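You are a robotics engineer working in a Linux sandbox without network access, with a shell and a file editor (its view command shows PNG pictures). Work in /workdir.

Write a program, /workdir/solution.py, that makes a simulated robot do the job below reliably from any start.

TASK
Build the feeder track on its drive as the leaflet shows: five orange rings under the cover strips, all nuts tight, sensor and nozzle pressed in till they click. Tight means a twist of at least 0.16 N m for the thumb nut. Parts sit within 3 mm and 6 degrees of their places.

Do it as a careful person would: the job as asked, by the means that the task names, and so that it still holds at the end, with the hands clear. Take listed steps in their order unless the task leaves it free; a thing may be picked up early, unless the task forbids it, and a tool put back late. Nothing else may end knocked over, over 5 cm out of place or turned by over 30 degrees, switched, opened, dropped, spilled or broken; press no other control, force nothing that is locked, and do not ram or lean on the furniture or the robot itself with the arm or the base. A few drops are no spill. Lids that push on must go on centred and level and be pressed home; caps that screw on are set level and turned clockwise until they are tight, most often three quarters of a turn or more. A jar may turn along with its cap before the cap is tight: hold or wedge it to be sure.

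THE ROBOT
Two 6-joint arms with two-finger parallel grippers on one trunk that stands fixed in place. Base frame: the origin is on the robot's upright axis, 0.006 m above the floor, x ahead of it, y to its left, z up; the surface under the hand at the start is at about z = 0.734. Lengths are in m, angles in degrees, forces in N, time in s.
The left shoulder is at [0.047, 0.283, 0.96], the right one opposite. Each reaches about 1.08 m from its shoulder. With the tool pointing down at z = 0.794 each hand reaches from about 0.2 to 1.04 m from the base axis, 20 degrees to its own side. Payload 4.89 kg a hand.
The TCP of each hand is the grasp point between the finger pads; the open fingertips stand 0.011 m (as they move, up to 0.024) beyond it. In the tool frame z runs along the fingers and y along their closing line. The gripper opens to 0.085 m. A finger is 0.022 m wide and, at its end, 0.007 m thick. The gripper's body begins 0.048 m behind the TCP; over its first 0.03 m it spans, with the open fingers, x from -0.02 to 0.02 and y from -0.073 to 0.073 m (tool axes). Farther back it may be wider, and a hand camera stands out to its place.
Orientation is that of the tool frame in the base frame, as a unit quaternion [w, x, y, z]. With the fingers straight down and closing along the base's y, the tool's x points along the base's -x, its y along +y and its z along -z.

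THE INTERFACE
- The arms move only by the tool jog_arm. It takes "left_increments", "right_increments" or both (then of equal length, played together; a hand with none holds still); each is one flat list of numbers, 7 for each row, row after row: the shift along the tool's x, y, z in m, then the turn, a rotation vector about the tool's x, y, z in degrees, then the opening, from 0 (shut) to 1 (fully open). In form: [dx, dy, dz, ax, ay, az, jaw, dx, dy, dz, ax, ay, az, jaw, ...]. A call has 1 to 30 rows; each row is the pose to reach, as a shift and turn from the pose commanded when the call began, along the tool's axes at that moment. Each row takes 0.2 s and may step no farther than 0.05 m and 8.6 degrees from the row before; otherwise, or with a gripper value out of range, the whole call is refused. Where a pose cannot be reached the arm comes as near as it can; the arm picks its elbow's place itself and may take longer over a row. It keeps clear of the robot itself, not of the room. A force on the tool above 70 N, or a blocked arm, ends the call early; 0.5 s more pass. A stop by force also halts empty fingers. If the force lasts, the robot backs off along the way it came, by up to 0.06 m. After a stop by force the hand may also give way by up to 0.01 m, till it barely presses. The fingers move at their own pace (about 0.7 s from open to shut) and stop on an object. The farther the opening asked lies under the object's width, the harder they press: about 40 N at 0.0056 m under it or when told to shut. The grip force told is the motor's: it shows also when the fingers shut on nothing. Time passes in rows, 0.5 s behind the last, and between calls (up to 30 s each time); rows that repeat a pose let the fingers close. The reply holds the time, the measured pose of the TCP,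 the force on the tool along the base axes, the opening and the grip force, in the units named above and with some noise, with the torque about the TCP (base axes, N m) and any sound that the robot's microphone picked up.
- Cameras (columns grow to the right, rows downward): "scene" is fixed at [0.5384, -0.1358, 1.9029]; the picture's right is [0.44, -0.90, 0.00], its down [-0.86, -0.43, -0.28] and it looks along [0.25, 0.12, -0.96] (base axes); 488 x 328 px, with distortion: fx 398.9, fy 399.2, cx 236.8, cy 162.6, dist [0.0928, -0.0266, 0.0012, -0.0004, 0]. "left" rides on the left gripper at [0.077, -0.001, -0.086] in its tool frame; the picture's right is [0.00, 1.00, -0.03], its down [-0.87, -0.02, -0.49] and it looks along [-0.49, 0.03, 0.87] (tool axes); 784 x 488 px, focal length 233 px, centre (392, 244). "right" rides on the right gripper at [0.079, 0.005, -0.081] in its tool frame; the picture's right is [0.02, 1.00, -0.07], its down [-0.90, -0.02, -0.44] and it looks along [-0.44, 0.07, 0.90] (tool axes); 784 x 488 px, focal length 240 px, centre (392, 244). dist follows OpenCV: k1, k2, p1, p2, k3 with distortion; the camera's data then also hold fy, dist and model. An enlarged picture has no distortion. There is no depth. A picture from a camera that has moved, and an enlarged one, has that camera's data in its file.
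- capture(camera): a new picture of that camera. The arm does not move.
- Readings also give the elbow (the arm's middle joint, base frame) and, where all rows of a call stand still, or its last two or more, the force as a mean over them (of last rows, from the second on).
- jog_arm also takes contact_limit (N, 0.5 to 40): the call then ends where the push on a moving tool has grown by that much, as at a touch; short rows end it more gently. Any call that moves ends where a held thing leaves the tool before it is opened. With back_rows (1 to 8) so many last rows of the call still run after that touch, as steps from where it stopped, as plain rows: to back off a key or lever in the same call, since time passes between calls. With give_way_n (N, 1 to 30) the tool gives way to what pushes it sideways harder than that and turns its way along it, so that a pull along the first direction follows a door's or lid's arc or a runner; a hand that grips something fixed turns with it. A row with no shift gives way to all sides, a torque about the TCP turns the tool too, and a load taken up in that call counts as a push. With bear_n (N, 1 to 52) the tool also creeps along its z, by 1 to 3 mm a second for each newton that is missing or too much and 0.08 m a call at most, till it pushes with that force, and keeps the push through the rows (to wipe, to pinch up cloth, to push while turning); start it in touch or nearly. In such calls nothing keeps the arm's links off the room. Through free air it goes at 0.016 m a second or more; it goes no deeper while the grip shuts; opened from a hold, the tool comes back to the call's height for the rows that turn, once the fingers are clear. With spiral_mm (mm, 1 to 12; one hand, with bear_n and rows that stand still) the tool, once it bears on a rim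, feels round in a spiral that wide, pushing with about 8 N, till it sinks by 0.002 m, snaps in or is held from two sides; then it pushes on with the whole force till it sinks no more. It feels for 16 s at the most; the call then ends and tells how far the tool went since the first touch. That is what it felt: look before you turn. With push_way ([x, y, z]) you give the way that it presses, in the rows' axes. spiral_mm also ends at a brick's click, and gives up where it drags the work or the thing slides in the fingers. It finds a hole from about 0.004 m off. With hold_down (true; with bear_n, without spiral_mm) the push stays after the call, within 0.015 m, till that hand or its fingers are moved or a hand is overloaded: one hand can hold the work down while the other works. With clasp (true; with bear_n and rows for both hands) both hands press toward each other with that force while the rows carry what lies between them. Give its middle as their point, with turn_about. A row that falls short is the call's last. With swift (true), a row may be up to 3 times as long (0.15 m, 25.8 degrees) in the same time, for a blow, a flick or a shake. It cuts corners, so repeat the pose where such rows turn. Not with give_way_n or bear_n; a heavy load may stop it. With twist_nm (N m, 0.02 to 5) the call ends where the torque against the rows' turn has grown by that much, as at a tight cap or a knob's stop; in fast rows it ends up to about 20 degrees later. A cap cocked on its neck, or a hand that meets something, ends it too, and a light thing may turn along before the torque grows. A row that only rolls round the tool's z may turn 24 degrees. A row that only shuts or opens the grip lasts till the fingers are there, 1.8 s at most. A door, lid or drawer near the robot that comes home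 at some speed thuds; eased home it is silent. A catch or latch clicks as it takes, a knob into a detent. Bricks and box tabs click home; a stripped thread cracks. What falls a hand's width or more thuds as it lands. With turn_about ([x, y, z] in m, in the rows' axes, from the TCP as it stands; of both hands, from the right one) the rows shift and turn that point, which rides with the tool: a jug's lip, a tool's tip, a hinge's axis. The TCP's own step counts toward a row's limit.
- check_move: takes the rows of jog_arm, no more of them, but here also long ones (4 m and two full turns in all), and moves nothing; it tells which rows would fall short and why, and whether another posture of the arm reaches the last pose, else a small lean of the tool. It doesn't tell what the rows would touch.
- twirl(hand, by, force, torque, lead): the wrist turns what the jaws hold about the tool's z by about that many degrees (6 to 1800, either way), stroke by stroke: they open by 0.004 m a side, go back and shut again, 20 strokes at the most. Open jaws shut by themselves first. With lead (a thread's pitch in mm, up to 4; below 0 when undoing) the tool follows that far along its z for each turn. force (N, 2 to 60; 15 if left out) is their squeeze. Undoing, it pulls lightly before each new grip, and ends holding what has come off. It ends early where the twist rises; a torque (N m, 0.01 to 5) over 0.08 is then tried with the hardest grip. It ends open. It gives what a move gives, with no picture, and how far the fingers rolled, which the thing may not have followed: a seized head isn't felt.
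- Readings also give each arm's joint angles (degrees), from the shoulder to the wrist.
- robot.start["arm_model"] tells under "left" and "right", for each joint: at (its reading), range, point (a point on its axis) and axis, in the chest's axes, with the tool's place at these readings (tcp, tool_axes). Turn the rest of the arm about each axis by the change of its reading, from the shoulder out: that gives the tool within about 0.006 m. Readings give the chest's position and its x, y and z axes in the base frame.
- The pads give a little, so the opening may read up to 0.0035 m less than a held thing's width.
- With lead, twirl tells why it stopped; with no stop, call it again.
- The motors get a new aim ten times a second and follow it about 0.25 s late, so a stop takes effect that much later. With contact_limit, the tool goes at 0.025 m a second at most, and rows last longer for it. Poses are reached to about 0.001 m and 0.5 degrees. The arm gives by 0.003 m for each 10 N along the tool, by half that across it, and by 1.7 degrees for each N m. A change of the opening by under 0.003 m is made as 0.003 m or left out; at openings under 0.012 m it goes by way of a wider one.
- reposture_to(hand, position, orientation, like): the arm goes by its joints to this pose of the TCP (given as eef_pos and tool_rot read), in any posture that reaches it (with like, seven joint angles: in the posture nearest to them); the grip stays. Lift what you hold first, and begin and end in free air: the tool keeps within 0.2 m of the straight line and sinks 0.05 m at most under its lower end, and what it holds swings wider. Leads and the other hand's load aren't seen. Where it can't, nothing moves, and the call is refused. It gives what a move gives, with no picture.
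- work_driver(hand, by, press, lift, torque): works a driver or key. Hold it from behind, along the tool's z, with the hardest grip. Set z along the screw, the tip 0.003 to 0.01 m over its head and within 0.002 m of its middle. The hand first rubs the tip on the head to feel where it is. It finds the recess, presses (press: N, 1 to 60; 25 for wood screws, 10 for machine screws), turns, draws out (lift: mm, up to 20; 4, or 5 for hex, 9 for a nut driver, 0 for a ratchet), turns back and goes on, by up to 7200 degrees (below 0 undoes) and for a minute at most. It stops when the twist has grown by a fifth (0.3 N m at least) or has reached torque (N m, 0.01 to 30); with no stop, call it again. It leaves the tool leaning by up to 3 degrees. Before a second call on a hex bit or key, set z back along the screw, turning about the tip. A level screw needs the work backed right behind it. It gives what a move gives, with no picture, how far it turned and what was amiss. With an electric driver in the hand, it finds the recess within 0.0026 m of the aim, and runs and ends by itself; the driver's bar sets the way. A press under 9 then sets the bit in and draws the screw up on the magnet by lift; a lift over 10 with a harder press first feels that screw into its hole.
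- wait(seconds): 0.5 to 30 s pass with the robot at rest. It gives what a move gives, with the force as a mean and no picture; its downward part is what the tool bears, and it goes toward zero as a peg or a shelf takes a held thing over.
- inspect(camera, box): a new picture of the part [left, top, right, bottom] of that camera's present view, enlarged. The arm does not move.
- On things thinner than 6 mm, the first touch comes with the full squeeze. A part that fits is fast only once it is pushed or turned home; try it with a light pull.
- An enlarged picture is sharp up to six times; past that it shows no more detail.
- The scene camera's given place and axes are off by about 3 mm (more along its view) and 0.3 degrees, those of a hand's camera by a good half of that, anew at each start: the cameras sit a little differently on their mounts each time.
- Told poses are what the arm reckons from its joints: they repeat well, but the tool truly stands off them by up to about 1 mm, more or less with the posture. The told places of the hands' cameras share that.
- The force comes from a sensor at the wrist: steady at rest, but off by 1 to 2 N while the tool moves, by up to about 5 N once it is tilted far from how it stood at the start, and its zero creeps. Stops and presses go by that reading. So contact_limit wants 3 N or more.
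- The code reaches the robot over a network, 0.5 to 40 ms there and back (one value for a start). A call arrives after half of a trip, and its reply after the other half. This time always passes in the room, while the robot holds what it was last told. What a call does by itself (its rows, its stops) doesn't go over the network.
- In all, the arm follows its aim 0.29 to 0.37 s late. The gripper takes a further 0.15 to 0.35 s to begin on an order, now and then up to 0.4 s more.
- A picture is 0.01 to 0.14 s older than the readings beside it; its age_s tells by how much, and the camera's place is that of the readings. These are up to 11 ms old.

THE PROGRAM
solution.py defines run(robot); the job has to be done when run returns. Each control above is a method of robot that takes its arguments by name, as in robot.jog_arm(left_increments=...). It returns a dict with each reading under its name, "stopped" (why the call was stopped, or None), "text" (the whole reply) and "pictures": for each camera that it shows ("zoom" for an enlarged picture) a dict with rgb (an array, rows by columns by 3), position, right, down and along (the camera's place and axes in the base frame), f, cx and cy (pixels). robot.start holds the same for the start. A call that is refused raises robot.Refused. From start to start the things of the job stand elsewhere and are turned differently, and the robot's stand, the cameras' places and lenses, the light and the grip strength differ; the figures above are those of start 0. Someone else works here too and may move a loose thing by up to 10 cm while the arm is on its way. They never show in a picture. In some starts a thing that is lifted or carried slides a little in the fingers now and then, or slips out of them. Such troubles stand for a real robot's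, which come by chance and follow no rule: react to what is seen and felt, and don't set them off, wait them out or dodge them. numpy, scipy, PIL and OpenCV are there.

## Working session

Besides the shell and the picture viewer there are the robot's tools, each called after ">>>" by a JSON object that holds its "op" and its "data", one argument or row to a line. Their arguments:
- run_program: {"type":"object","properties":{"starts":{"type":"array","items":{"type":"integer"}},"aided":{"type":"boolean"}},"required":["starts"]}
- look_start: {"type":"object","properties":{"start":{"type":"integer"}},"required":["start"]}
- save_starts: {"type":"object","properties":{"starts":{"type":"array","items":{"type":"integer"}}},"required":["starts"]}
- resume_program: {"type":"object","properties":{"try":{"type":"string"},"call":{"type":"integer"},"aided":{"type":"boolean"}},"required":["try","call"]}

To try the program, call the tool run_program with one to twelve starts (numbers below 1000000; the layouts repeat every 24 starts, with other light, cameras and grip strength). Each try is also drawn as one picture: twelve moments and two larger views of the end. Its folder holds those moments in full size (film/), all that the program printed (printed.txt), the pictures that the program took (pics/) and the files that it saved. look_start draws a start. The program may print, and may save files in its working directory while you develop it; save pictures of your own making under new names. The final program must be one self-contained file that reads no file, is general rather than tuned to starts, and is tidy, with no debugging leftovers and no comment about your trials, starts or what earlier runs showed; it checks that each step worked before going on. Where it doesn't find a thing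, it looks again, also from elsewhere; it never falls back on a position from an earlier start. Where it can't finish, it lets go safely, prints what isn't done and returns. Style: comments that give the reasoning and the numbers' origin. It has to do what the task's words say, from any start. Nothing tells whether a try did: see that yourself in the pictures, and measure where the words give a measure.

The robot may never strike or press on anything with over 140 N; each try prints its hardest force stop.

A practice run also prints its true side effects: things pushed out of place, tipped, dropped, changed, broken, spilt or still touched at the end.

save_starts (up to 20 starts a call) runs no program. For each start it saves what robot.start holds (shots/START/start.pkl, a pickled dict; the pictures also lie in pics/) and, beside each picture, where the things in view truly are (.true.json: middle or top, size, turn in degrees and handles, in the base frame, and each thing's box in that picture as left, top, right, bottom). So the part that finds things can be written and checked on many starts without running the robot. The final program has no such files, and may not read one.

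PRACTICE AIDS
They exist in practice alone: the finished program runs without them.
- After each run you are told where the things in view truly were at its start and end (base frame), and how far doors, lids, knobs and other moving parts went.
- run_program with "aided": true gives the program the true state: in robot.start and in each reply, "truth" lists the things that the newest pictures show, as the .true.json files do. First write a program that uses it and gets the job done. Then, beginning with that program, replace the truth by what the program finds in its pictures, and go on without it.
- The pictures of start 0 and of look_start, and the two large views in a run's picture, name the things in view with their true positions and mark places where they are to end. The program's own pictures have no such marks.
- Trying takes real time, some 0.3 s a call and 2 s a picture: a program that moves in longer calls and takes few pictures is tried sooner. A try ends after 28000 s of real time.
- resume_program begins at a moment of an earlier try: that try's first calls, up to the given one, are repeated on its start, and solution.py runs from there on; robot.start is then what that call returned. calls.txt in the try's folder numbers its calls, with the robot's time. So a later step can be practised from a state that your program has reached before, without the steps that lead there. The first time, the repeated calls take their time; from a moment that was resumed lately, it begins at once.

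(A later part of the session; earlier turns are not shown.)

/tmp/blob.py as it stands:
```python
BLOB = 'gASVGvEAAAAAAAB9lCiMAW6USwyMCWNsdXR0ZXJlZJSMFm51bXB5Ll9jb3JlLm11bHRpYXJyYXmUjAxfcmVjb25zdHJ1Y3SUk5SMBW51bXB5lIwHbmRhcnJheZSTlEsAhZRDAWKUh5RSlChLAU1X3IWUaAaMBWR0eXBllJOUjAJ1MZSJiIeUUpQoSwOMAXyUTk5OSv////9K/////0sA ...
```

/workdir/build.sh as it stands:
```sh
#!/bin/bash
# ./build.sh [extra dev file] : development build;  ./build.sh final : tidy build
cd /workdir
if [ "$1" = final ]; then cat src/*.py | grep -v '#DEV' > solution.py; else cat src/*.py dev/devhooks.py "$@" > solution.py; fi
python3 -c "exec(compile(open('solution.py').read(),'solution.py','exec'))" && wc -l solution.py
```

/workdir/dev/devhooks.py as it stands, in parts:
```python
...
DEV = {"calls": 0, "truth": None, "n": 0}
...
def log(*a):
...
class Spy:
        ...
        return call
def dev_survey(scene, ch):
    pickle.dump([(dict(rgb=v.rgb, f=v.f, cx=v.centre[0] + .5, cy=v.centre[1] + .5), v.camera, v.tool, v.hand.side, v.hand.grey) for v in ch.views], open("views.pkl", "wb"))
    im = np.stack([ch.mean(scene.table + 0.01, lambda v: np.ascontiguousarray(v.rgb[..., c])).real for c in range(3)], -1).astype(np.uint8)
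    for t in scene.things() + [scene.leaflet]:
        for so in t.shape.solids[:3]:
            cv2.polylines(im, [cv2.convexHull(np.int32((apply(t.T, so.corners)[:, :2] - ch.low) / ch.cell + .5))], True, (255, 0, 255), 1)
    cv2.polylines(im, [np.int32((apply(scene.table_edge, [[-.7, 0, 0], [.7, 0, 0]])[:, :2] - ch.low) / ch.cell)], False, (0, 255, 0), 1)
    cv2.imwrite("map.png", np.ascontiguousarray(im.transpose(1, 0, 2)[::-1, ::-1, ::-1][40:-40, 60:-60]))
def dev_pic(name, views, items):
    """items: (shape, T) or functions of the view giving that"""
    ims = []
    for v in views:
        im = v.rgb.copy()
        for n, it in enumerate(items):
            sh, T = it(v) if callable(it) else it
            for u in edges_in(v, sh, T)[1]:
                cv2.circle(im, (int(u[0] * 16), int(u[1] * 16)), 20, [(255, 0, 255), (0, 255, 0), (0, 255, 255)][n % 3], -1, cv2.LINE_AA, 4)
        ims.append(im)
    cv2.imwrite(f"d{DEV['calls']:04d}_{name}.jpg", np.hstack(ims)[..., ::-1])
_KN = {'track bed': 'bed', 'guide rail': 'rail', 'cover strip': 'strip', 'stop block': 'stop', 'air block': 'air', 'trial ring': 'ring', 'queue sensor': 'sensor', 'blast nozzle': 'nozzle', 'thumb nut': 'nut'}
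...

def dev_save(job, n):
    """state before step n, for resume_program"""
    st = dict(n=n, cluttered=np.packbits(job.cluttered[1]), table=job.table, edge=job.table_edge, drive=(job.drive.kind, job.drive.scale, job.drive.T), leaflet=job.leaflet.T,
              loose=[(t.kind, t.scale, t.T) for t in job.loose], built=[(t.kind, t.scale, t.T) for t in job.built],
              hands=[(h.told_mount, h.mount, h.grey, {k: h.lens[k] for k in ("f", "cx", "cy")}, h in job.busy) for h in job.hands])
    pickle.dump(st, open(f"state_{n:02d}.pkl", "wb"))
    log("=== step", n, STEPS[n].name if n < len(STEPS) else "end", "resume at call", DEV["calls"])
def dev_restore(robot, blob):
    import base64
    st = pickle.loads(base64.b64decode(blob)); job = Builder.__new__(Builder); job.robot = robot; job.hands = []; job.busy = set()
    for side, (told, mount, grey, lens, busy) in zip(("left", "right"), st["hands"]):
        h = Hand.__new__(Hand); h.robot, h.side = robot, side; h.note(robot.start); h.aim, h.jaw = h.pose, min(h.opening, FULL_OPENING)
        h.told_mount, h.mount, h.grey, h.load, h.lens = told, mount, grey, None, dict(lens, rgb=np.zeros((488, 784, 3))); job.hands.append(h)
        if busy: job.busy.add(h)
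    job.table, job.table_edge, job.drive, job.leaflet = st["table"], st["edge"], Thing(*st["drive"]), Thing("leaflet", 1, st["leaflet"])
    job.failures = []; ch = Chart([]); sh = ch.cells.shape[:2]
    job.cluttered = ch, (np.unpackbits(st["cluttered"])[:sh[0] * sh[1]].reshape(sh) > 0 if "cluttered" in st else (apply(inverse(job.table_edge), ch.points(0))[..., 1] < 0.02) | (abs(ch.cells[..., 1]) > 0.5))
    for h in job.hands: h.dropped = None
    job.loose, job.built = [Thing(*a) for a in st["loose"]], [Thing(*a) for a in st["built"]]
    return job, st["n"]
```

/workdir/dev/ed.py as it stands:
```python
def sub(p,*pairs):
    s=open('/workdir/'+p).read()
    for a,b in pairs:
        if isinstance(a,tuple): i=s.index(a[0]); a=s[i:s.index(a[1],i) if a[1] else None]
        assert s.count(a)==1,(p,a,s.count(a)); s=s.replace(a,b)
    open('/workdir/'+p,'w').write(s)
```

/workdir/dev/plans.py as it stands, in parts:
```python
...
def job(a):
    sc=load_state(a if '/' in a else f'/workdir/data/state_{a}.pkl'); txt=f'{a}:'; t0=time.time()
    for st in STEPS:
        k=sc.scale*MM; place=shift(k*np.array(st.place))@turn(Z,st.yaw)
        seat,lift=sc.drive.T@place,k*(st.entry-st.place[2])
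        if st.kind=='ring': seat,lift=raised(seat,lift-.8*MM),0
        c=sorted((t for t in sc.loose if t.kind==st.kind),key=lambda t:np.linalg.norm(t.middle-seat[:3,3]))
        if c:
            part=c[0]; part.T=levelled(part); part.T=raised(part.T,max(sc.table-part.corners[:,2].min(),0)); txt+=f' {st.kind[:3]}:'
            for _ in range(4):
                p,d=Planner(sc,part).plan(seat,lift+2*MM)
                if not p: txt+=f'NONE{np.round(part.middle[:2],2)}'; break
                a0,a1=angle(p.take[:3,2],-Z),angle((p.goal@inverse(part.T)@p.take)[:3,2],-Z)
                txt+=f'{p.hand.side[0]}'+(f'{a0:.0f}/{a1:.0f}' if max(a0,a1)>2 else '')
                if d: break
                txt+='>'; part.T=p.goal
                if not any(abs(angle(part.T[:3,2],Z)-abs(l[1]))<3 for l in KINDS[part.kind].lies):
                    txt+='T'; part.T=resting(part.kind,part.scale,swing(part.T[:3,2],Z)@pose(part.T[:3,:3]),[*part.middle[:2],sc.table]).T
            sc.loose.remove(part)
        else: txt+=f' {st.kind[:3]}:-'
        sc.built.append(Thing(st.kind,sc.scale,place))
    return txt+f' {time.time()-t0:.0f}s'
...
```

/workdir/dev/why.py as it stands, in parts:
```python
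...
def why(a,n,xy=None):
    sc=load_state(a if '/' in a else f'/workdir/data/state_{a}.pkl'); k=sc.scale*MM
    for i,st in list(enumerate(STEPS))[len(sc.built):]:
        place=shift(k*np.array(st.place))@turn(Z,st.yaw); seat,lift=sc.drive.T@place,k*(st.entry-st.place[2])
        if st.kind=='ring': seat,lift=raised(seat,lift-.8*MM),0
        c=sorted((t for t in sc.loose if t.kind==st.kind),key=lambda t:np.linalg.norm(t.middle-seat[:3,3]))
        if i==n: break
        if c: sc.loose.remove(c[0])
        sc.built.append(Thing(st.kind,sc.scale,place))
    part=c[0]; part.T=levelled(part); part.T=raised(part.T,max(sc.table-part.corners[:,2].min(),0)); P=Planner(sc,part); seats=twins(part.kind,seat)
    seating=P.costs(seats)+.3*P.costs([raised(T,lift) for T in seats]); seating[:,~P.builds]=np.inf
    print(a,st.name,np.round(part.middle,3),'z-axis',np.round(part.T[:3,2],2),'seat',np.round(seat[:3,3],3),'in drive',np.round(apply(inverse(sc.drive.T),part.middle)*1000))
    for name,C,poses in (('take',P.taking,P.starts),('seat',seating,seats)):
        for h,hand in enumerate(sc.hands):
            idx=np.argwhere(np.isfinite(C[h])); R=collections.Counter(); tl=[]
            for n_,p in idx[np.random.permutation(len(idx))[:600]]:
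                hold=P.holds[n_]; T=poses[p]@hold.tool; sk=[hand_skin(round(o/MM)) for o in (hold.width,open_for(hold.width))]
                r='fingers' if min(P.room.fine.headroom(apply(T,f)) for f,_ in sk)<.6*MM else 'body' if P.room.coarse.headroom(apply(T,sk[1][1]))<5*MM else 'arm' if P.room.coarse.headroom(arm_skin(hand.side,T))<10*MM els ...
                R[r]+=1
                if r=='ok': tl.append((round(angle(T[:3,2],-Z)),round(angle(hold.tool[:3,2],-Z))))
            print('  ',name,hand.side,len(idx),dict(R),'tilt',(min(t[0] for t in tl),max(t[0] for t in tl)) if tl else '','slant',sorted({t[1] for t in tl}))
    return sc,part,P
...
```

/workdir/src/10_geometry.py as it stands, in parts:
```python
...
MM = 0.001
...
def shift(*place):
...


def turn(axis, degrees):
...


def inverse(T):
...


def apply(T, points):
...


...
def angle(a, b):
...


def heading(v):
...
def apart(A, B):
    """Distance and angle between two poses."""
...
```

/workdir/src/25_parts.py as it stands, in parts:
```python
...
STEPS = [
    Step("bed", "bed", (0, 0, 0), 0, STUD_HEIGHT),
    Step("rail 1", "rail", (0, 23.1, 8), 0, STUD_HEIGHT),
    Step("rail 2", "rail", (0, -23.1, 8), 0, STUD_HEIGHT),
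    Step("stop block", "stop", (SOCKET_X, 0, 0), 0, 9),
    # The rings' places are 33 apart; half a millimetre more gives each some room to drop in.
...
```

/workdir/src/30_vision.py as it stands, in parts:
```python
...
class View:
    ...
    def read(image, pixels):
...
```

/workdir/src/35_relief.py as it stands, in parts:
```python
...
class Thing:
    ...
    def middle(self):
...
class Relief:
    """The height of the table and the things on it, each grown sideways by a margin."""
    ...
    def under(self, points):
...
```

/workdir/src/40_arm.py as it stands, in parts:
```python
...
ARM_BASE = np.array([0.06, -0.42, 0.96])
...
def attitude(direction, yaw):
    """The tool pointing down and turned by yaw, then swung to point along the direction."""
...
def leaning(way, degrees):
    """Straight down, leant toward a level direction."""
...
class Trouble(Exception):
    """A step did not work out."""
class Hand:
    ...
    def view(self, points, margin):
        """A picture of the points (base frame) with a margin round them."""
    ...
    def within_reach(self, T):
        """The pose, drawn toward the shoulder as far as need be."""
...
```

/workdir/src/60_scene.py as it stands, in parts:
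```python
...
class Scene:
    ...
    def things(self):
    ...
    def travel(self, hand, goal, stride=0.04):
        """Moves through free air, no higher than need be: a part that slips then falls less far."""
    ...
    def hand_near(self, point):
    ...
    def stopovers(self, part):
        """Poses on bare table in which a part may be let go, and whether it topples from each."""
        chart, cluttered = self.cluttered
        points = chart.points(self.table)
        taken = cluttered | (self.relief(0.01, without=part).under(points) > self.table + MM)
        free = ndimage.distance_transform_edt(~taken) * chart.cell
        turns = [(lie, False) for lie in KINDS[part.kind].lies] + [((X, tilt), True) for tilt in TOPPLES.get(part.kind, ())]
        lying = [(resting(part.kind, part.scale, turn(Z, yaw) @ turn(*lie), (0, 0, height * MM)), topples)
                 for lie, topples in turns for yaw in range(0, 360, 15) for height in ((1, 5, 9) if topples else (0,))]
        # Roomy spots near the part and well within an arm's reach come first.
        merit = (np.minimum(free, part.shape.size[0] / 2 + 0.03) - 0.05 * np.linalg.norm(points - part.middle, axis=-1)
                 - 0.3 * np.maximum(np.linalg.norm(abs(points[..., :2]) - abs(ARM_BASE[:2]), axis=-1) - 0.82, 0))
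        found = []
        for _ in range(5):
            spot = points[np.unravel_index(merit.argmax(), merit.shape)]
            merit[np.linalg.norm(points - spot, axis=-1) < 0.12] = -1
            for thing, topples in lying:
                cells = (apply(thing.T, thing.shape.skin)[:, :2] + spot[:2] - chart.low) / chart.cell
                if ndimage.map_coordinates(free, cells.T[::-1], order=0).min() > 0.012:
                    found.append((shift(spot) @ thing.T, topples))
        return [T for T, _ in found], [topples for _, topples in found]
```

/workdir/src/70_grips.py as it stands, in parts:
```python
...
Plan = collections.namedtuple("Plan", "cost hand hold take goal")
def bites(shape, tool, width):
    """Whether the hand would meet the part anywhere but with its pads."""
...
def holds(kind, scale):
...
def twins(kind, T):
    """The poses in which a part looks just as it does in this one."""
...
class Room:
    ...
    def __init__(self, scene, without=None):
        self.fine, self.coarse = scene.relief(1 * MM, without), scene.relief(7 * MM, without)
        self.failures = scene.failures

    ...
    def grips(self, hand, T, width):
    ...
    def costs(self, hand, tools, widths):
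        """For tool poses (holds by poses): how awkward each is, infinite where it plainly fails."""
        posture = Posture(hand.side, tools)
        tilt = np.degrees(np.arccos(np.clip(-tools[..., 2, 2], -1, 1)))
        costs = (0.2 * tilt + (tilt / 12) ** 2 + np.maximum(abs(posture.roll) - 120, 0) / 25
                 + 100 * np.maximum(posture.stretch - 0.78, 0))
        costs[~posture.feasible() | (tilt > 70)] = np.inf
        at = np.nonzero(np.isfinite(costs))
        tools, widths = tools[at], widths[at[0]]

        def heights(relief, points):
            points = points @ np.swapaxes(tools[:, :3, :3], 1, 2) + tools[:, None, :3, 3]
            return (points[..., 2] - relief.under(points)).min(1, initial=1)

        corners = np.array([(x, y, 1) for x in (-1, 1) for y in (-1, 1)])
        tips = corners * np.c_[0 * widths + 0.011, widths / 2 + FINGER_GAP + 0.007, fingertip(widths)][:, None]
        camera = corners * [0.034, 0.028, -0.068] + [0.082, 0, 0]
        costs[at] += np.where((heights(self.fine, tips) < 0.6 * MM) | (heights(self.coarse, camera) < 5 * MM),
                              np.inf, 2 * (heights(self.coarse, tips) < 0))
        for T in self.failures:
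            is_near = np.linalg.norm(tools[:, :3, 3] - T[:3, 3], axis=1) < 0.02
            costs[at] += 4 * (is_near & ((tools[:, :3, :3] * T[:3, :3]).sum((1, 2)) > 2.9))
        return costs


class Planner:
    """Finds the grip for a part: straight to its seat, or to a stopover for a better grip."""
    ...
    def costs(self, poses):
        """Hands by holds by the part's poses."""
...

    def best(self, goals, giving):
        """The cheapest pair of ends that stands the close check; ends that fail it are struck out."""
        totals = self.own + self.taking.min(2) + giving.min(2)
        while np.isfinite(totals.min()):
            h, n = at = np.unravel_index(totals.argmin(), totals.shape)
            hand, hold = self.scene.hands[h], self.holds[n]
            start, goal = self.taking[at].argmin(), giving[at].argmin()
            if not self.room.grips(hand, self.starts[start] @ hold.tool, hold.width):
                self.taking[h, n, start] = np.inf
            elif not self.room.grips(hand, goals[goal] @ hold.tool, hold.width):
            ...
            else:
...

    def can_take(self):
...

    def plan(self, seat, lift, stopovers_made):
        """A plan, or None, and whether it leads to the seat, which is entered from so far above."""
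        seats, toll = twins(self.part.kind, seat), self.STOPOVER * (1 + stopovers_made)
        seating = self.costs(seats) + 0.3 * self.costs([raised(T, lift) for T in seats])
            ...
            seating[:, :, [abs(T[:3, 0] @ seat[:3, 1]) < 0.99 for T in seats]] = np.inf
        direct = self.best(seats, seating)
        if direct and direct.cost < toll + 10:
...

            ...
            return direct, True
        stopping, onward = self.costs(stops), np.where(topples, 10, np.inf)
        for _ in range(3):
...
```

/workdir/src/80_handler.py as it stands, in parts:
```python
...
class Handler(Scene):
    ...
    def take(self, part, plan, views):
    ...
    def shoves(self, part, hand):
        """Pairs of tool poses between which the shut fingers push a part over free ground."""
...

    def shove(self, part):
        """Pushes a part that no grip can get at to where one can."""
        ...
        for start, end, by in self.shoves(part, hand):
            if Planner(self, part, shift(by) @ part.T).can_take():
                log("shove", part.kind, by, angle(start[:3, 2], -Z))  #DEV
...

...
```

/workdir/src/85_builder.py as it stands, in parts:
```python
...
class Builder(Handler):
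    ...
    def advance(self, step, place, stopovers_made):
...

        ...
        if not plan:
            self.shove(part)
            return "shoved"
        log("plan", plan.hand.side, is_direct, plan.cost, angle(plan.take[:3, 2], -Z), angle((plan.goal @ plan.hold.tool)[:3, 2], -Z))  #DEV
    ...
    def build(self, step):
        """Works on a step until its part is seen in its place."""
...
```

```bash
cd /workdir && python3 - <<'EOF'
exec(open('/workdir/dev/ed.py').read())
sub('dev/devhooks.py',
 (('def dev_survey(','    im = np.stack'),'''def dev_survey(scene, ch): dev_chart(scene, ch, [], "")
def dev_chart(scene, ch, more, tag=None):
    tag = f"_{DEV['calls']:04d}" if tag is None else tag
    pickle.dump([(dict(rgb=v.rgb, f=v.f, cx=v.centre[0] + .5, cy=v.centre[1] + .5), v.camera, v.tool, v.hand.side, v.hand.grey) for v in ch.views], open(f"views{tag}.pkl", "wb"))
'''),
 ('scene.things() + [scene.leaflet]:','scene.things() + [scene.leaflet] + more:'),
 ('True, (255, 0, 255), 1)','True, (0, 255, 255) if t in more else (255, 0, 255), 1)'),
 ('cv2.imwrite("map.png"','cv2.imwrite(f"map{tag}.png"'),
 ('def dev_pic(name, views, items):','def dev_pic(name, views, items, part=None):'),
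 ('''_{name}.jpg"''','''_{name}{'_' + part.kind if part else ''}.jpg"'''),
 ('def dev_save(job, n):\n    """state before step n, for resume_program"""\n','def dev_save(job):\n    n = len(job.built)\n'),
 ('st = dict(n=n,','st = dict(n=n, calls=DEV["calls"], flags=[(t.troubles, t.is_fresh, t.is_fast) for t in job.loose],'),
 ('''open(f"state_{n:02d}.pkl", "wb"))''','''open(f"state_{DEV['calls']:04d}.pkl", "wb"))'''),
 ('''log("=== step", n, STEPS[n].name if n < len(STEPS) else "end", "resume at call", DEV["calls"])''','''log("=== step", n, STEPS[n].name if n < len(STEPS) else "end")'''),
 ('h.robot, h.side = robot, side;','h.robot, h.side, h.sounds = robot, side, [];'),
 ('job.failures = [];','job.failures = []; job.phantoms = []; DEV["calls"] = st.get("calls", 0);'),
 ('    return job, st["n"]','    for t, f in zip(job.loose, st.get("flags", [])): t.troubles, t.is_fresh, t.is_fast = f\n    return job, st["n"]'))
sub('dev/plans.py',('''            for _ in range(4):
                p,d=Planner(sc,part).plan(seat,lift+2*MM)
                if not p: txt+=f'NONE{np.round(part.middle[:2],2)}'; break
''','''            for n in range(4):
                p,d=Planner(sc,part,part.T).plan(seat,lift+2*MM,n)
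                if not p:
                    for s0,s1,by in sc.shoves(part,sc.hand_near(part.middle)):
                        if Planner(sc,part,shift(by)@part.T).can_take(): txt+=f'SHOVE{np.round(by[:2]/MM)}l{angle(s0[:3,2],-Z):.0f}>'; part.T=shift(by)@part.T; break
                    else: txt+=f'NONE{np.round(part.middle[:2],2)}'; break
                    continue
                if min(apart(p.take@inverse(p.hold.tool),T)[1] for T in twins(part.kind,part.T))>6: txt+='~'
'''),("(p.goal@inverse(part.T)@p.take)","(p.goal@p.hold.tool)"))
sub('dev/why.py',('Planner(sc,part)','Planner(sc,part,part.T)'),(" else 'bites' if bites(part,hold)",""))
EOF
cat > dev/t_run.py <<'EOF'

_advance = Builder.advance
def _adv(self, *a):
    dev_save(self); return _advance(self, *a)
Builder.advance = _adv
EOF
cat > dev/t_leaf.py <<'EOF'

_measure = Builder.measure_drive
def _md(self):
    try:
        L = self.leaflet.T; c = apply(L, [0, 0.07, 0.13]); hand = self.hand_near(c)
        T = hand.within_reach(shift(apply(L, [0, -0.2, 0.28])) @ attitude(leaning(L[:3, 1], 40), heading(L[:3, 1])))
        self.travel(hand, T)
        cv2.imwrite("leaflet.jpg", hand.view(apply(L, [[x, y, z] for x in (-0.23, 0.23) for y, z in ((0, 0), (0.15, 0.28))]), 0.005).rgb[..., ::-1])
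    except Exception as e: log("leaflet", e)
    _measure(self)
Builder.measure_drive = _md
EOF
cat > dev/t_res.py <<'EOF'

def _init(self, robot): self.__dict__ = dev_restore(robot, BLOB)[0].__dict__
Builder.__init__ = _init
Builder.survey = Builder.measure_drive = lambda self: None
_build = Builder.build
def _bld(self, step):
    n = STEPS.index(step)
    if n > LAST: raise Trouble("practice ends here")
    if n >= len(self.built): _build(self, step)
Builder.build = _bld
EOF
cat > dev/guard.py <<'EOF'

_run = run
def run(robot):
    try: _run(Spy(robot)); log("END")
    except Exception:
        import traceback; log(traceback.format_exc()); print("CRASH")
EOF
cat > dev/mk.sh <<'EOF'
#!/bin/bash
# dev/mk.sh state.pkl [last step] [extra file] : development build with an embedded state
cd /workdir
echo "BLOB = '$(base64 -w0 $1)'; LAST = ${2:-99}" > /tmp/blob.py
./build.sh /tmp/blob.py dev/t_run.py dev/t_res.py $3 dev/guard.py
EOF
timeout 570 python3 dev/plans.py 24 25 26 27 28 29 30 31 32 33 34 35
```

```text
24: bed:l rai:l rai:l sto:r3/3 rin:r rin:r rin:r rin:r rin:r6/6 air:l30/30 str:l str:l nut:r nut:l nut:l nut:l noz:r57/35 sen:r55/40 14s
25: bed:l rai:l rai:l sto:r rin:r rin:r rin:r rin:r rin:r air:r str:r str:l3/0 nut:r nut:l nut:r nut:r noz:r52/40 sen:r44/50 11s
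26: bed:l rai:l3/3 rai:l5/0 sto:r rin:r rin:r rin:r rin:r rin:r air:r12/12 str:r str:l3/0 nut:r16/16 nut:l nut:r nut:r noz:r43/50 sen:r54/40 11s
27: bed:SHOVE[ -2. -22.]l20>SHOVE[ 3. 30.]l40>SHOVE[ 3. 30.]l30>SHOVE[ 3. 30.]l30> rai:l3/3>r rai:r12/13 sto:r rin:r rin:r rin:r rin:r rin:r air:r str:r20/20 str:r nut:r12/12 nut:r nut:r nut:r noz:r>r58/35 sen:r51/35 14s
28: bed:l30/30 rai:l rai:l sto:r rin:r rin:r rin:r rin:r rin:r air:r6/6 str:r str:l6/0 nut:r nut:r nut:r nut:r noz:r58/35 sen:r55/40 12s
29: bed:l rai:l rai:l sto:r rin:r rin:r rin:r rin:r3/3 rin:r9/9 air:r12/12 str:l5/0 str:l nut:r3/3 nut:r9/9 nut:l nut:r3/3 noz:r64/30 sen:r23/21>l>l>l> 22s
30: bed:l rai:l rai:l4/0 sto:l6/6 rin:r>l rin:r>l rin:r>l rin:r9/9>l rin:r16/16>l air:r16/16>l str:l1/3 str:l6/0 nut:l6/6 nut:r40/40 nut:l6/6 nut:r16/16 noz:l21/17>l>l>l> sen:l60/35 32s
31: bed:l3/3 rai:l9/9 rai:l sto:r rin:r rin:r rin:r rin:r rin:r air:l str:r9/9 str:l1/3 nut:r nut:r3/3 nut:r nut:r9/9 noz:r40/50 sen:r20/1>r59/35 14s
32: bed:l rai:l rai:l sto:r20/20 rin:l rin:l rin:l rin:l9/9 rin:r>l air:l9/9 str:l40/27>Tl str:- nut:l nut:l nut:l nut:l9/9 noz:l41/55 sen:l16/16>l55/40 17s
33: bed:l rai:l16/16 rai:l sto:r rin:r rin:r rin:r rin:r rin:r6/6 air:l str:r3/3 str:l nut:r6/6 nut:r20/20 nut:r nut:r12/12 noz:r59/35 sen:r54/40 12s
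34: bed:l rai:l rai:l sto:l3/3 rin:l9/9 rin:l9/9 rin:r>l rin:r2/0>l rin:r>l air:l20/20 str:l2/0 str:l2/0 nut:l6/6 nut:l nut:l nut:l6/6 noz:r58/35 sen:r53/40 18s
35: bed:l25/25 rai:l12/12 rai:l sto:r rin:r rin:r rin:r rin:r3/3 rin:r air:r6/6 str:l19/20 str:l nut:r nut:r6/6 nut:r nut:r16/16 noz:r15/12>r58/35 sen:r59/35 12s
```

```bash
cd /workdir && python3 - <<'EOF'
exec(open('/workdir/dev/ed.py').read())
sub('src/60_scene.py',
 ('''        return [T for T, _ in found], [topples for _, topples in found]''','''        # Long parts may also go across the big rack's battens.
        others = Relief(self.table, [t for t in self.things() if t is not part and t.kind != "big rack"], 0.015)
        for rack in [t for t in self.loose if t.kind == "big rack" and part.shape.is_long]:
            for x, yaw in itertools.product(np.arange(-0.09, 0.1, 0.015), (75, 90, 105, 255, 270, 285)):
                T = rack.T @ shift(x, 0, rack.shape.high[2]) @ turn(Z, yaw)
                if others.under(apply(T, part.shape.skin)).max() < self.table + MM:
                    found.append((T, False))
        return [T for T, _ in found], [topples for _, topples in found]'''),
 ('for height in ((1, 5, 9) if topples else (0,))]','\n                 for height in ((1, 5, 9) if topples else (0, 6) if part.kind == "bed" else (0,))]'))
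sub('src/70_grips.py',
 ('''                 + 100 * np.maximum(posture.stretch - 0.78, 0))''','''                 + 100 * np.maximum(posture.stretch - 0.78, 0)
                 + 250 * np.maximum(self.table + 0.17 - ARM_BASE[2] - posture.wrist[..., 2], 0))'''),
 ('self.failures = scene.failures','self.table, self.failures = scene.table, scene.failures'),
 (('    def best(self, goals, giving):','    def plan(self'),'''    def best(self, starts, taking, goals, giving, surcharges=0):
        """The cheapest pair of ends that stands the close check, and the goal's number.

        Ends that fail the check are struck out."""
        totals = self.own + taking.min(2) + (giving + surcharges).min(2)
        while np.isfinite(totals.min()):
            h, n = at = np.unravel_index(totals.argmin(), totals.shape)
            hand, hold = self.scene.hands[h], self.holds[n]
            start, goal = taking[at].argmin(), (giving[at] + surcharges).argmin()
            if not self.room.grips(hand, starts[start] @ hold.tool, hold.width):
                taking[h, n, start] = np.inf
            elif not self.room.grips(hand, goals[goal] @ hold.tool, hold.width):
                giving[h, n, goal] = np.inf
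            else:
                return Plan(totals[at], hand, hold, starts[start] @ hold.tool, goals[goal]), goal
            totals[at] = hold.cost + taking[at].min() + (giving[at] + surcharges).min()
        return None, None

'''),
 ('direct = self.best(seats, seating)','direct, _ = self.best(self.starts, self.taking, seats, seating)'),
 (('        stopping, onward = self.costs(stops)',None),'''        stopping, checked = self.costs(stops), set()
        while True:
            onward = np.where(topples, 10, np.inf)
            for _ in range(3):
                ending = np.minimum(seating.min(2), (stopping + onward).min(2) + toll)
                onward = np.where(topples, 10, (stopping + (self.own + ending)[..., None]).min((0, 1)))
            detour, n = self.best(self.starts, self.taking, stops, stopping, onward + toll)
            if not detour or direct and direct.cost <= detour.cost:
                return direct, True
            if n in checked:
                return detour, False
            # The close check of the way on from there may strike out what made this stopover cheap.
            self.best(stops[n:n + 1], stopping[..., n:n + 1], seats, seating)
            checked.add(n)
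'''))
sub('src/80_handler.py',('def shove(self, part):','def shove(self, part, is_good):'),('if Planner(self, part, shift(by) @ part.T).can_take():','if is_good(shift(by) @ part.T):'))
sub('src/85_builder.py',('            self.shove(part)\n','            self.shove(part, lambda T: Planner(self, part, T).plan(seat, lift + 2 * MM, stopovers_made)[0])\n'))
sub('src/70_grips.py',('''        seats, toll = twins''','''        if np.isinf(self.taking).all():
            return None, False
        seats, toll = twins'''))
sub('dev/plans.py',('.can_take()','.plan(seat,lift+2*MM,n)[0]'))
EOF
timeout 570 python3 dev/plans.py 27 29 30 31 32 35 | sed 's/rin:[lr] //g'
```

```text
27: bed:~l31/31>r rai:l6/6>r rai:r12/13 sto:r air:r str:r20/20 str:r nut:r12/12 nut:r nut:r nut:r noz:r>r53/40 sen:r51/35 15s
29: bed:l rai:l rai:l sto:r rin:r3/3 rin:r9/9 air:r12/12 str:l5/0 str:l nut:r3/3 nut:r9/9 nut:l nut:r3/3 noz:r54/40 sen:r23/21>r49/45 15s
30: bed:l rai:l rai:l4/0 sto:l6/6 rin:r>l rin:r>l rin:r>l rin:r9/9>l rin:r16/16>l air:r16/16>l str:l1/3 str:l6/0 nut:l6/6 nut:r40/40 nut:l6/6 nut:r16/16 noz:l21/17>l53/40 sen:l50/45 30s
31: bed:l3/3 rai:l9/9 rai:l sto:r air:l str:r9/9 str:l1/3 nut:r nut:r3/3 nut:r nut:r9/9 noz:r40/50 sen:r20/1>r49/45 15s
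32: bed:l rai:l rai:l sto:r20/20 rin:l9/9 rin:r>l air:l9/9 str:l40/27>Tl str:- nut:l nut:l nut:l nut:l9/9 noz:l41/55 sen:l16/16>l49/45 17s
35: bed:l25/25 rai:l12/12 rai:l sto:r rin:r3/3 air:r6/6 str:l19/20 str:l nut:r nut:r6/6 nut:r nut:r16/16 noz:r15/12>r53/40 sen:r54/40 13s
```

```bash
cd /workdir && ./build.sh dev/t_run.py dev/t_leaf.py dev/guard.py; python3 -m pyflakes solution.py 2>&1 | head -5
cat > dev/names.py <<'EOF'
import dis,builtins,sys
g={}; code=compile(open('/workdir/solution.py').read(),'s','exec'); exec(code,g)
def walk(c):
    for i in dis.get_instructions(c):
        if i.opname=='LOAD_GLOBAL' and i.argval not in g and not hasattr(builtins,i.argval): print('undefined',i.argval,c.co_name)
    for k in c.co_consts:
        if hasattr(k,'co_code'): walk(k)
walk(code)
EOF
python3 dev/names.py; echo 'python3 dev/names.py' >> build.sh
```

```text
2174 solution.py
python3.13: No module named pyflakes
```

>>> {"op": "run_program", "data": {
  "starts": [3,8],
  "aided": true
}}

```text
start 3: the program ran to its end; ended at 267 s after 114 calls; force stops 0; side effects: none; picture: runs/021_start3/film.png
truly, at the start (base frame, m): track bed middle [0.992, 0.073, 0.765], turned -96.0 degrees; guide rail middle [0.921, 0.08, 0.766], turned -96.0 degrees; cover strip middle [0.925, -0.169, 0.755], turned 84.0 degrees; guide rail middle [0.875, 0.085, 0.766], turned -96.0 degrees; cover strip middle [0.762, -0.154, 0.755], turned 116.0 degrees; stop block middle [0.729, -0.648, 0.761], turned 123.0 degrees; air block middle [0.962, -0.269, 0.761], turned -16.0 degrees; trial ring middle [0.833, -0.348, 0.763], turned -102.0 degrees; trial ring middle [0.823, -0.393, 0.763], turned -102.0 degrees; trial ring middle [0.813, -0.439, 0.763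], turned -102.0 degrees; trial ring middle [0.804, -0.484, 0.763], turned -102.0 degrees; trial ring middle [0.794, -0.529, 0.763], turned -102.0 degrees; queue sensor middle [0.636, -0.364, 0.754], turned 171.0 degrees; blast nozzle middle [0.758, -0.358, 0.754], turned 118.0 degrees; thumb nut middle [1.01, -0.243, 0.755], turned -54.0 degrees; thumb nut middle [0.666, -0.317, 0.755], turned 99.0 degrees
truly, at the end (base frame, m): track bed middle [0.983, -0.006, 0.761], turned -96.0 degrees; guide rail middle [0.921, 0.08, 0.766], turned -96.0 degrees; cover strip middle [0.925, -0.169, 0.755], turned 84.0 degrees; guide rail middle [0.875, 0.085, 0.766], turned -96.0 degrees; cover strip middle [0.762, -0.154, 0.755], turned 116.0 degrees; stop block middle [0.729, -0.648, 0.761], turned 123.0 degrees; air block middle [0.962, -0.269, 0.761], turned -16.0 degrees; trial ring middle [0.833, -0.348, 0.763], turned -102.0 degrees; trial ring middle [0.823, -0.393, 0.763], turned -102.0 degrees; trial ring middle [0.813, -0.439, 0.763], turned -102.0 degrees; trial ring middle [0.804, -0.484, 0.763], turned -102.0 degrees; trial ring middle [0.794, -0.529, 0.763], turned -102.0 degrees; queue sensor middle [0.636, -0.364, 0.754], turned 171.0 degrees; blast nozzle middle [0.758, -0.358, 0.754], turned 118.0 degrees; thumb nut middle [1.01, -0.243, 0.755], turned -54.0 degrees; thumb nut middle [0.666, -0.317, 0.755], turned 99.0 degrees
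bed: no hand can get at the part
bed: no hand can get at the part
bed: no hand can get at the part
bed: no hand can get at the part
bed: no hand can get at the part
bed: no hand can get at the part
bed: no hand can get at the part
bed: no hand can get at the part
Given up, as too many tries have failed. Not done: bed, rail 1, rail 2, stop block, ring 1, ring 2, ring 3, ring 4, ring 5, air block, cover strip 1, cover strip 2, thumb nut 1, thumb nut 2, thumb nut 3, thumb nut 4, nozzle, sensor

start 8: the program ran to its end; ended at 1906 s after 957 calls; force stops 0; side effects: none; picture: runs/021_start8/film.png
truly, at the start (base frame, m): track bed middle [0.83, 0.608, 0.752], turned 102.0 degrees; guide rail middle [0.758, 0.585, 0.752], turned 111.0 degrees; cover strip middle [0.714, 0.388, 0.736], turned 18.0 degrees; guide rail middle [0.699, 0.588, 0.752], turned 111.0 degrees; cover strip middle [0.532, 0.551, 0.743], turned -82.0 degrees; stop block middle [0.963, -0.168, 0.749], turned 35.0 degrees; air block middle [0.902, -0.033, 0.749], turned 76.0 degrees; trial ring middle [0.804, 0.062, 0.751], turned 105.0 degrees; trial ring middle [0.825, 0.009, 0.751], turned 132.0 degrees; trial ring middle [0.848, -0.03, 0.751], turned 117.0 degrees; trial ring middle [0.871, -0.072, 0.751], turned -69.0 degrees; trial ring middle [0.889, -0.12, 0.751], turned -75.0 degrees; queue sensor middle [0.921, 0.193, 0.742], turned 120.0 degrees; blast nozzle middle [0.907, 0.311, 0.742], turned -24.0 degrees; thumb nut middle [0.761, -0.11, 0.742], turned 154.0 degrees; thumb nut middle [0.63, 0.225, 0.742], turned -5.0 degrees
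truly, at the end (base frame, m): track bed middle [0.789, 0.267, 0.814], turned 104.0 degrees; guide rail middle [0.811, 0.273, 0.822], turned -76.0 degrees; cover strip middle [0.809, 0.272, 0.835], turned 105.0 degrees; guide rail middle [0.768, 0.262, 0.822], turned -76.0 degrees; cover strip middle [0.769, 0.262, 0.835], turned -75.0 degrees; stop block middle [0.812, 0.179, 0.825], turned 104.0 degrees; air block middle [0.767, 0.356, 0.825], turned 104.0 degrees; trial ring middle [0.806, 0.203, 0.821], turned 118.0 degrees; trial ring middle [0.797, 0.236, 0.821], turned 142.0 degrees; trial ring middle [0.789, 0.268, 0.821], turned 136.0 degrees; trial ring middle [0.781, 0.3, 0.821], turned 176.0 degrees; trial ring middle [0.773, 0.33, 0.821], turned 31.0 degrees; queue sensor middle [0.812, 0.179, 0.847], turned -15.0 degrees; blast nozzle middle [0.767, 0.356, 0.845], turned 25.0 degrees; thumb nut middle [0.78, 0.214, 0.838], turned -15.0 degrees; thumb nut middle [0.824, 0.226, 0.838], turned -163.0 degrees
cover strip 2: the part does not go down into its seat
The feeder track is built.
```

```bash
cd /workdir && head -32 runs/021_start3/log.txt | cut -c1-170; echo; grep -n "examine\|misfit\|TROUBLE\|SLID\|HEARD\|look_for\|labels\|END" runs/021_start8/log.txt | cut -d' ' -f1,3- | cut -d: -f2- | cut -c1-110
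```

```text
[17 23s] drive 0.82 0.9657 [ 0.8554 -0.2006  0.8215]
[48 61s] found bed [1.09]
[48 63s] found rail [1.05, 1.05]
[48 68s] found holder [1.07]
[48 80s] found strip [1.09, 1.04]
[48 85s] found big rack [1.41]
[48 90s] found ring rack [0.96]
[48 91s] found stop [1.05]
[48 92s] found air [1.08]
[48 93s] found ring [1.02, 1.02, 1.01, 1.01, 1.01]
[48 96s] found nut [1.01, 1.01, 1.01, 1.01]
[48 109s] found nozzle [0.85]
[48 111s] found sensor [1.02]
[60 135s] labels 87.5747
[60 135s] drive 0.9616 [ 854.82 -200.6   822.04][   0.      0.   -103.38] 0.747
[60 135s] === step 0 bed
[65 141s] examine bed [0.9594] [-0.3  0.3  0.4] tilt 0.3 err [ 0.3  0.1 -0.2] tilt 0
[65 145s] shove bed [-0.0085 -0.0795  0.    ] 20.0
[71 157s] === step 0 bed
[76 167s] examine bed [0.5169, 0.5169, 0.9466] [ 0.2 -0.6 -2.9] tilt 5.5 err [ 1.1 -0.6  0.9] tilt 6
[76 168s] TROUBLE no hand can get at the part
[77 169s] === step 0 bed
[81 173s] examine bed [0.9515] [-0.3  0.  -0. ] tilt 5.5 err [ 0.8 -0.6  0.9] tilt 6
[81 173s] TROUBLE no hand can get at the part
[82 174s] === step 0 bed
[86 178s] examine bed [0.9526] [-0.   0.1 -0. ] tilt 5.6 err [ 0.8 -0.5  0.8] tilt 6
[86 178s] TROUBLE no hand can get at the part
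[87 180s] === step 0 bed
[91 183s] examine bed [0.9555] [ 0.1 -0.3  0.1] tilt 5.6 err [ 0.9 -0.7  0.9] tilt 6
[91 184s] TROUBLE no hand can get at the part
[92 185s] === step 0 bed
[96 188s] examine bed [0.9545] [-0.   0.1 -0.1] tilt 5.6 err [ 0.9 -0.6  0.8] tilt 6

[59 labels 113.9899
[63 examine bed [0.9518] [0.1 0.4 1.2] tilt 0.2 err [-0.4  1.3  0.9] tilt 0
[85 examine bed [0.8207] [-0.2 -0.5  0.4] tilt 0.2 err [-0.2  0.5  1.3] tilt 0
[85 misfit 0.7593 0.6025 0.3812
[89 examine rail [0.9113] [-0.6 -0.2  1. ] tilt 0.6 err [-0.6  0.5  1.8] tilt 0
[113 examine rail [0.8783] [-0.6 -0.1  0.1] tilt 0.4 err [-0.8  0.5  1.6] tilt 0
[113 misfit 0.0811 0.1036 0.3244
[117 examine rail [0.9125] [-1.1  1.1  0.9] tilt 0.7 err [-0.2  0.6  1.8] tilt 0
[140 examine rail [0.8539] [-0.2  1.1  0.3] tilt 0.3 err [-0.   1.5  1.5] tilt 0
[140 misfit 0.6261 0.1893 0.2658
[146 examine stop [0.9197] [ 0.2  0.1 -0.5] tilt 0.7 err [-0.1 -0.4  0.2] tilt 0
[165   SLID 0.8195 [-0.41 -0.    5.25] [ 0.1  0.4 -0.1] err [ 1.9 -0.1 -0.3] tilt 0
[177 examine stop [0.9122] [-2.1 -0.4  0.8] tilt 0.2 err [ 0.1 -0.   0.3] tilt 0
[177 misfit 0.4937 0.1087 0.23
[183 examine ring [0.9124] [ 0.   0.5 -1.5] tilt 0.4 err [0.3 0.2 0.5] tilt 0
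[204 examine ring [0.9309] [ 0.1 -0.2  0.9] tilt 0.2 err [-0.2  1.5  1.8] tilt 0
[204 misfit 0.5714 0.2941 0.0
[208 examine ring [0.8976] [0.3 1.8 0.4] tilt 0.3 err [0.4 1.1 1.4] tilt 0
[228 examine ring [0.9218] [0.1 0.8 0.5] tilt 0.9 err [0.4 1.3 1.4] tilt 0
[228 misfit 1.1733 -0.0581 0.0
[232 examine ring [0.858] [ 0.8  1.6 -0.3] tilt 0.7 err [0.3 1.7 1.5] tilt 0
[255 examine ring [0.9285] [0.2 0.6 1. ] tilt 0.4 err [0.2 0.8 1.9] tilt 0
[255 misfit 0.5295 0.6516 0.0
[259 examine ring [0.8169] [ 0.5  1.4 -0.7] tilt 0.6 err [0.5 1.2 1.3] tilt 0
[271   SLID 0.693 [-1.2  -0.05  1.16] [-0.2 -0.6  0. ] err [ 0.5 -0.4 -0.2] tilt 1
[280 examine ring [0.8324] [1.7 0.5 5.6] tilt 10.5 err [0.3 0.4 1.5] tilt 17
[280 misfit 1.2743 4.9944 10.4719
[294   SLID 0.6822 [-1.13 -0.01  1.76] [-0.1 -7.2 -0. ] err [ 0.5  0.1 -0.1] tilt 6
[303 examine ring [0.9049] [1.2 0.7 0.2] tilt 0.7 err [0.8 0.7 1.1] tilt 0
[303 misfit 0.8525 -0.1057 0.0
[308 examine ring [0.8981] [ 0.3 -0.4  0.1] tilt 0.7 err [ 0.3 -0.2  0.6] tilt 0
[315   SLID 0.6354 [-1.26  0.01  1.69] [-0.1 -1.3  0. ] err [ 0.3  1.3 -1.2] tilt 0
[323 examine ring [0.9188] [ 0.1 -1.   0.3] tilt 0.5 err [-0.2 -0.5  0.8] tilt 0
[346 examine ring [0.6441, 0.6441, 0.8406] [0.1 0.  5. ] tilt 16.8 err [0.3 0.7 0.9] tilt 16
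[346 misfit 0.5865 4.7778 16.7881
[355   SLID 0.6718 [-1.3  -0.03  1.09] [-0.3 -0.6  0.1] err [ 0.6  0.7 -0.1] tilt 16
[365 examine ring [0.8438] [-0.  -1.4  0.3] tilt 0.8 err [ 0.4 -0.1  1.4] tilt 0
[388 examine ring [0.9157] [0.3 0.6 1. ] tilt 0.4 err [-0.5  1.2  1.9] tilt 0
[388 misfit 0.6343 0.6417 0.0
[392 examine air [0.8552] [1.1 0.8 0.6] tilt 0.3 err [0.3 0.6 0.7] tilt 0
[414 examine air [0.8187] [-0.7  0.1  0.6] tilt 0.5 err [-0.4  1.3  1.3] tilt 0
[414 misfit 0.5965 0.1693 0.0106
[418 examine strip [0.7978] [-0.5  0.7 -2.1] tilt 133.5 err [0.1 0.8 0.7] tilt 133
[425   SLID 0.6463 [-1.17  0.11 -0.25] [-0.1  2.3  0.2] err [1.2 0.4 0.5] tilt 131
[433 examine strip [0.9121] [-4.2  3.4 -3.6] tilt 0.2 err [1.2 0.5 0.5] tilt 0
[456 examine strip [0.8783] [-0.4 -0.6  0. ] tilt 1.6 err [0.2 0.9 0.3] tilt 0
[456 misfit 0.5771 -0.2797 0.3942
[460 examine strip [0.9121] [-1.4  1.  -0.1] tilt 0.3 err [-0.3  0.2  0.5] tilt 0
[505 TROUBLE the part does not go down into its seat
[514 examine strip [0.9045] [-0.   0.2 -1.8] tilt 0.3 err [-0.1  0.8  0.1] tilt 0
[538 examine strip [0.9047] [-0.8 -0.5  0.5] tilt 0.5 err [-0.   0.5  0.9] tilt 0
[538 misfit 0.3727 0.3945 0.1887
[544 examine nut [0.8425] [ 0.2  0.9 -1.6] tilt 0.8 err [ 0.7 -0.1  0.9] tilt 0
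[566 examine nut [0.8718] [-0.1  0.4  0.3] tilt 0.8 err [-0.2  0.9  1.6] tilt 0
[566 misfit 0.4133 5.1035 0.0
[606 examine nut [0.8665] [ 0.4 -0.4 -0.1] tilt 1.0 err [-0.2  0.5  1.3] tilt 0
[606 misfit 0.4391 0.0763 0.0
[610 examine nut [0.8569] [ 1.2  1.7 -1.6] tilt 1.4 (far)
[633 examine nut [0.8765] [-0.4  0.2  0.5] tilt 0.5 (far)
[633 misfit 0.4935 5.2323 0.0
[676 examine nut [0.8594] [ 0.1 -0.2  0.7] tilt 0.6 (far)
[676 misfit 0.3358 0.5652 0.0
[680 examine nut [0.8598] [1.  1.2 0.9] tilt 1.1 err [0.9 1.4 1.5] tilt 0
[707 examine nut [0.8609] [-0.1  0.1 -0.2] tilt 0.9 err [0.4 1.4 0.8] tilt 0
[707 misfit 0.7255 4.7052 0.0
[747 examine nut [0.857] [ 0.6 -0.1  0.1] tilt 1.3 err [0.3 1.2 1.2] tilt 0
[747 misfit 0.8168 -0.0256 0.0
[751 examine nut [0.8283] [1.2 1.  0.5] tilt 1.2 (far)
[773 examine nut [0.8581] [0.1 0.2 0.8] tilt 1.4 (far)
[773 misfit 0.869 5.4388 0.0
[813 examine nut [0.8562] [ 0.2 -0.4  0.5] tilt 1.3 (far)
[813 misfit 0.4638 0.6408 0.0
[817 examine nozzle [0.653, 0.653, 0.6479] [0.1 0.8 2.1] tilt 94.5 err [0.1 1.1 0.3] tilt 93
[875 examine nozzle [0.798] [-0.7  0.8 -0.1] tilt 2.4 err [0.6 1.8 1.4] tilt 4
[875 misfit 1.6808 9.4548 0.0
[882 HEARD snap
[887 examine nozzle [0.837] [0.9 0.4 0.2] tilt 0.3 err [0.  1.5 1.2] tilt 0
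[887 misfit 1.078 -0.0232 0.0
[891 examine sensor [0.702] [0.7 0.7 3.5] tilt 96.2 err [-0.   1.3  1.5] tilt 94
[906 examine sensor [0.6409, 0.6409, 0.5521] [-1.9  0.1 -0.5] tilt 93.8 err [-0.   1.1  0.6] tilt 94
[943 examine sensor [0.7624] [-0.2  0.7 -0.3] tilt 0.4 err [0.3 0.9 1.4] tilt 0
[943 misfit 0.5996 1.236 0.0
[950 HEARD snap
[955 examine sensor [0.7639] [-0.2  0.5 -0.2] tilt 0.2 err [0.3 0.8 1. ] tilt 0
[955 misfit 0.4131 -0.0005 0.0
[957 END
```

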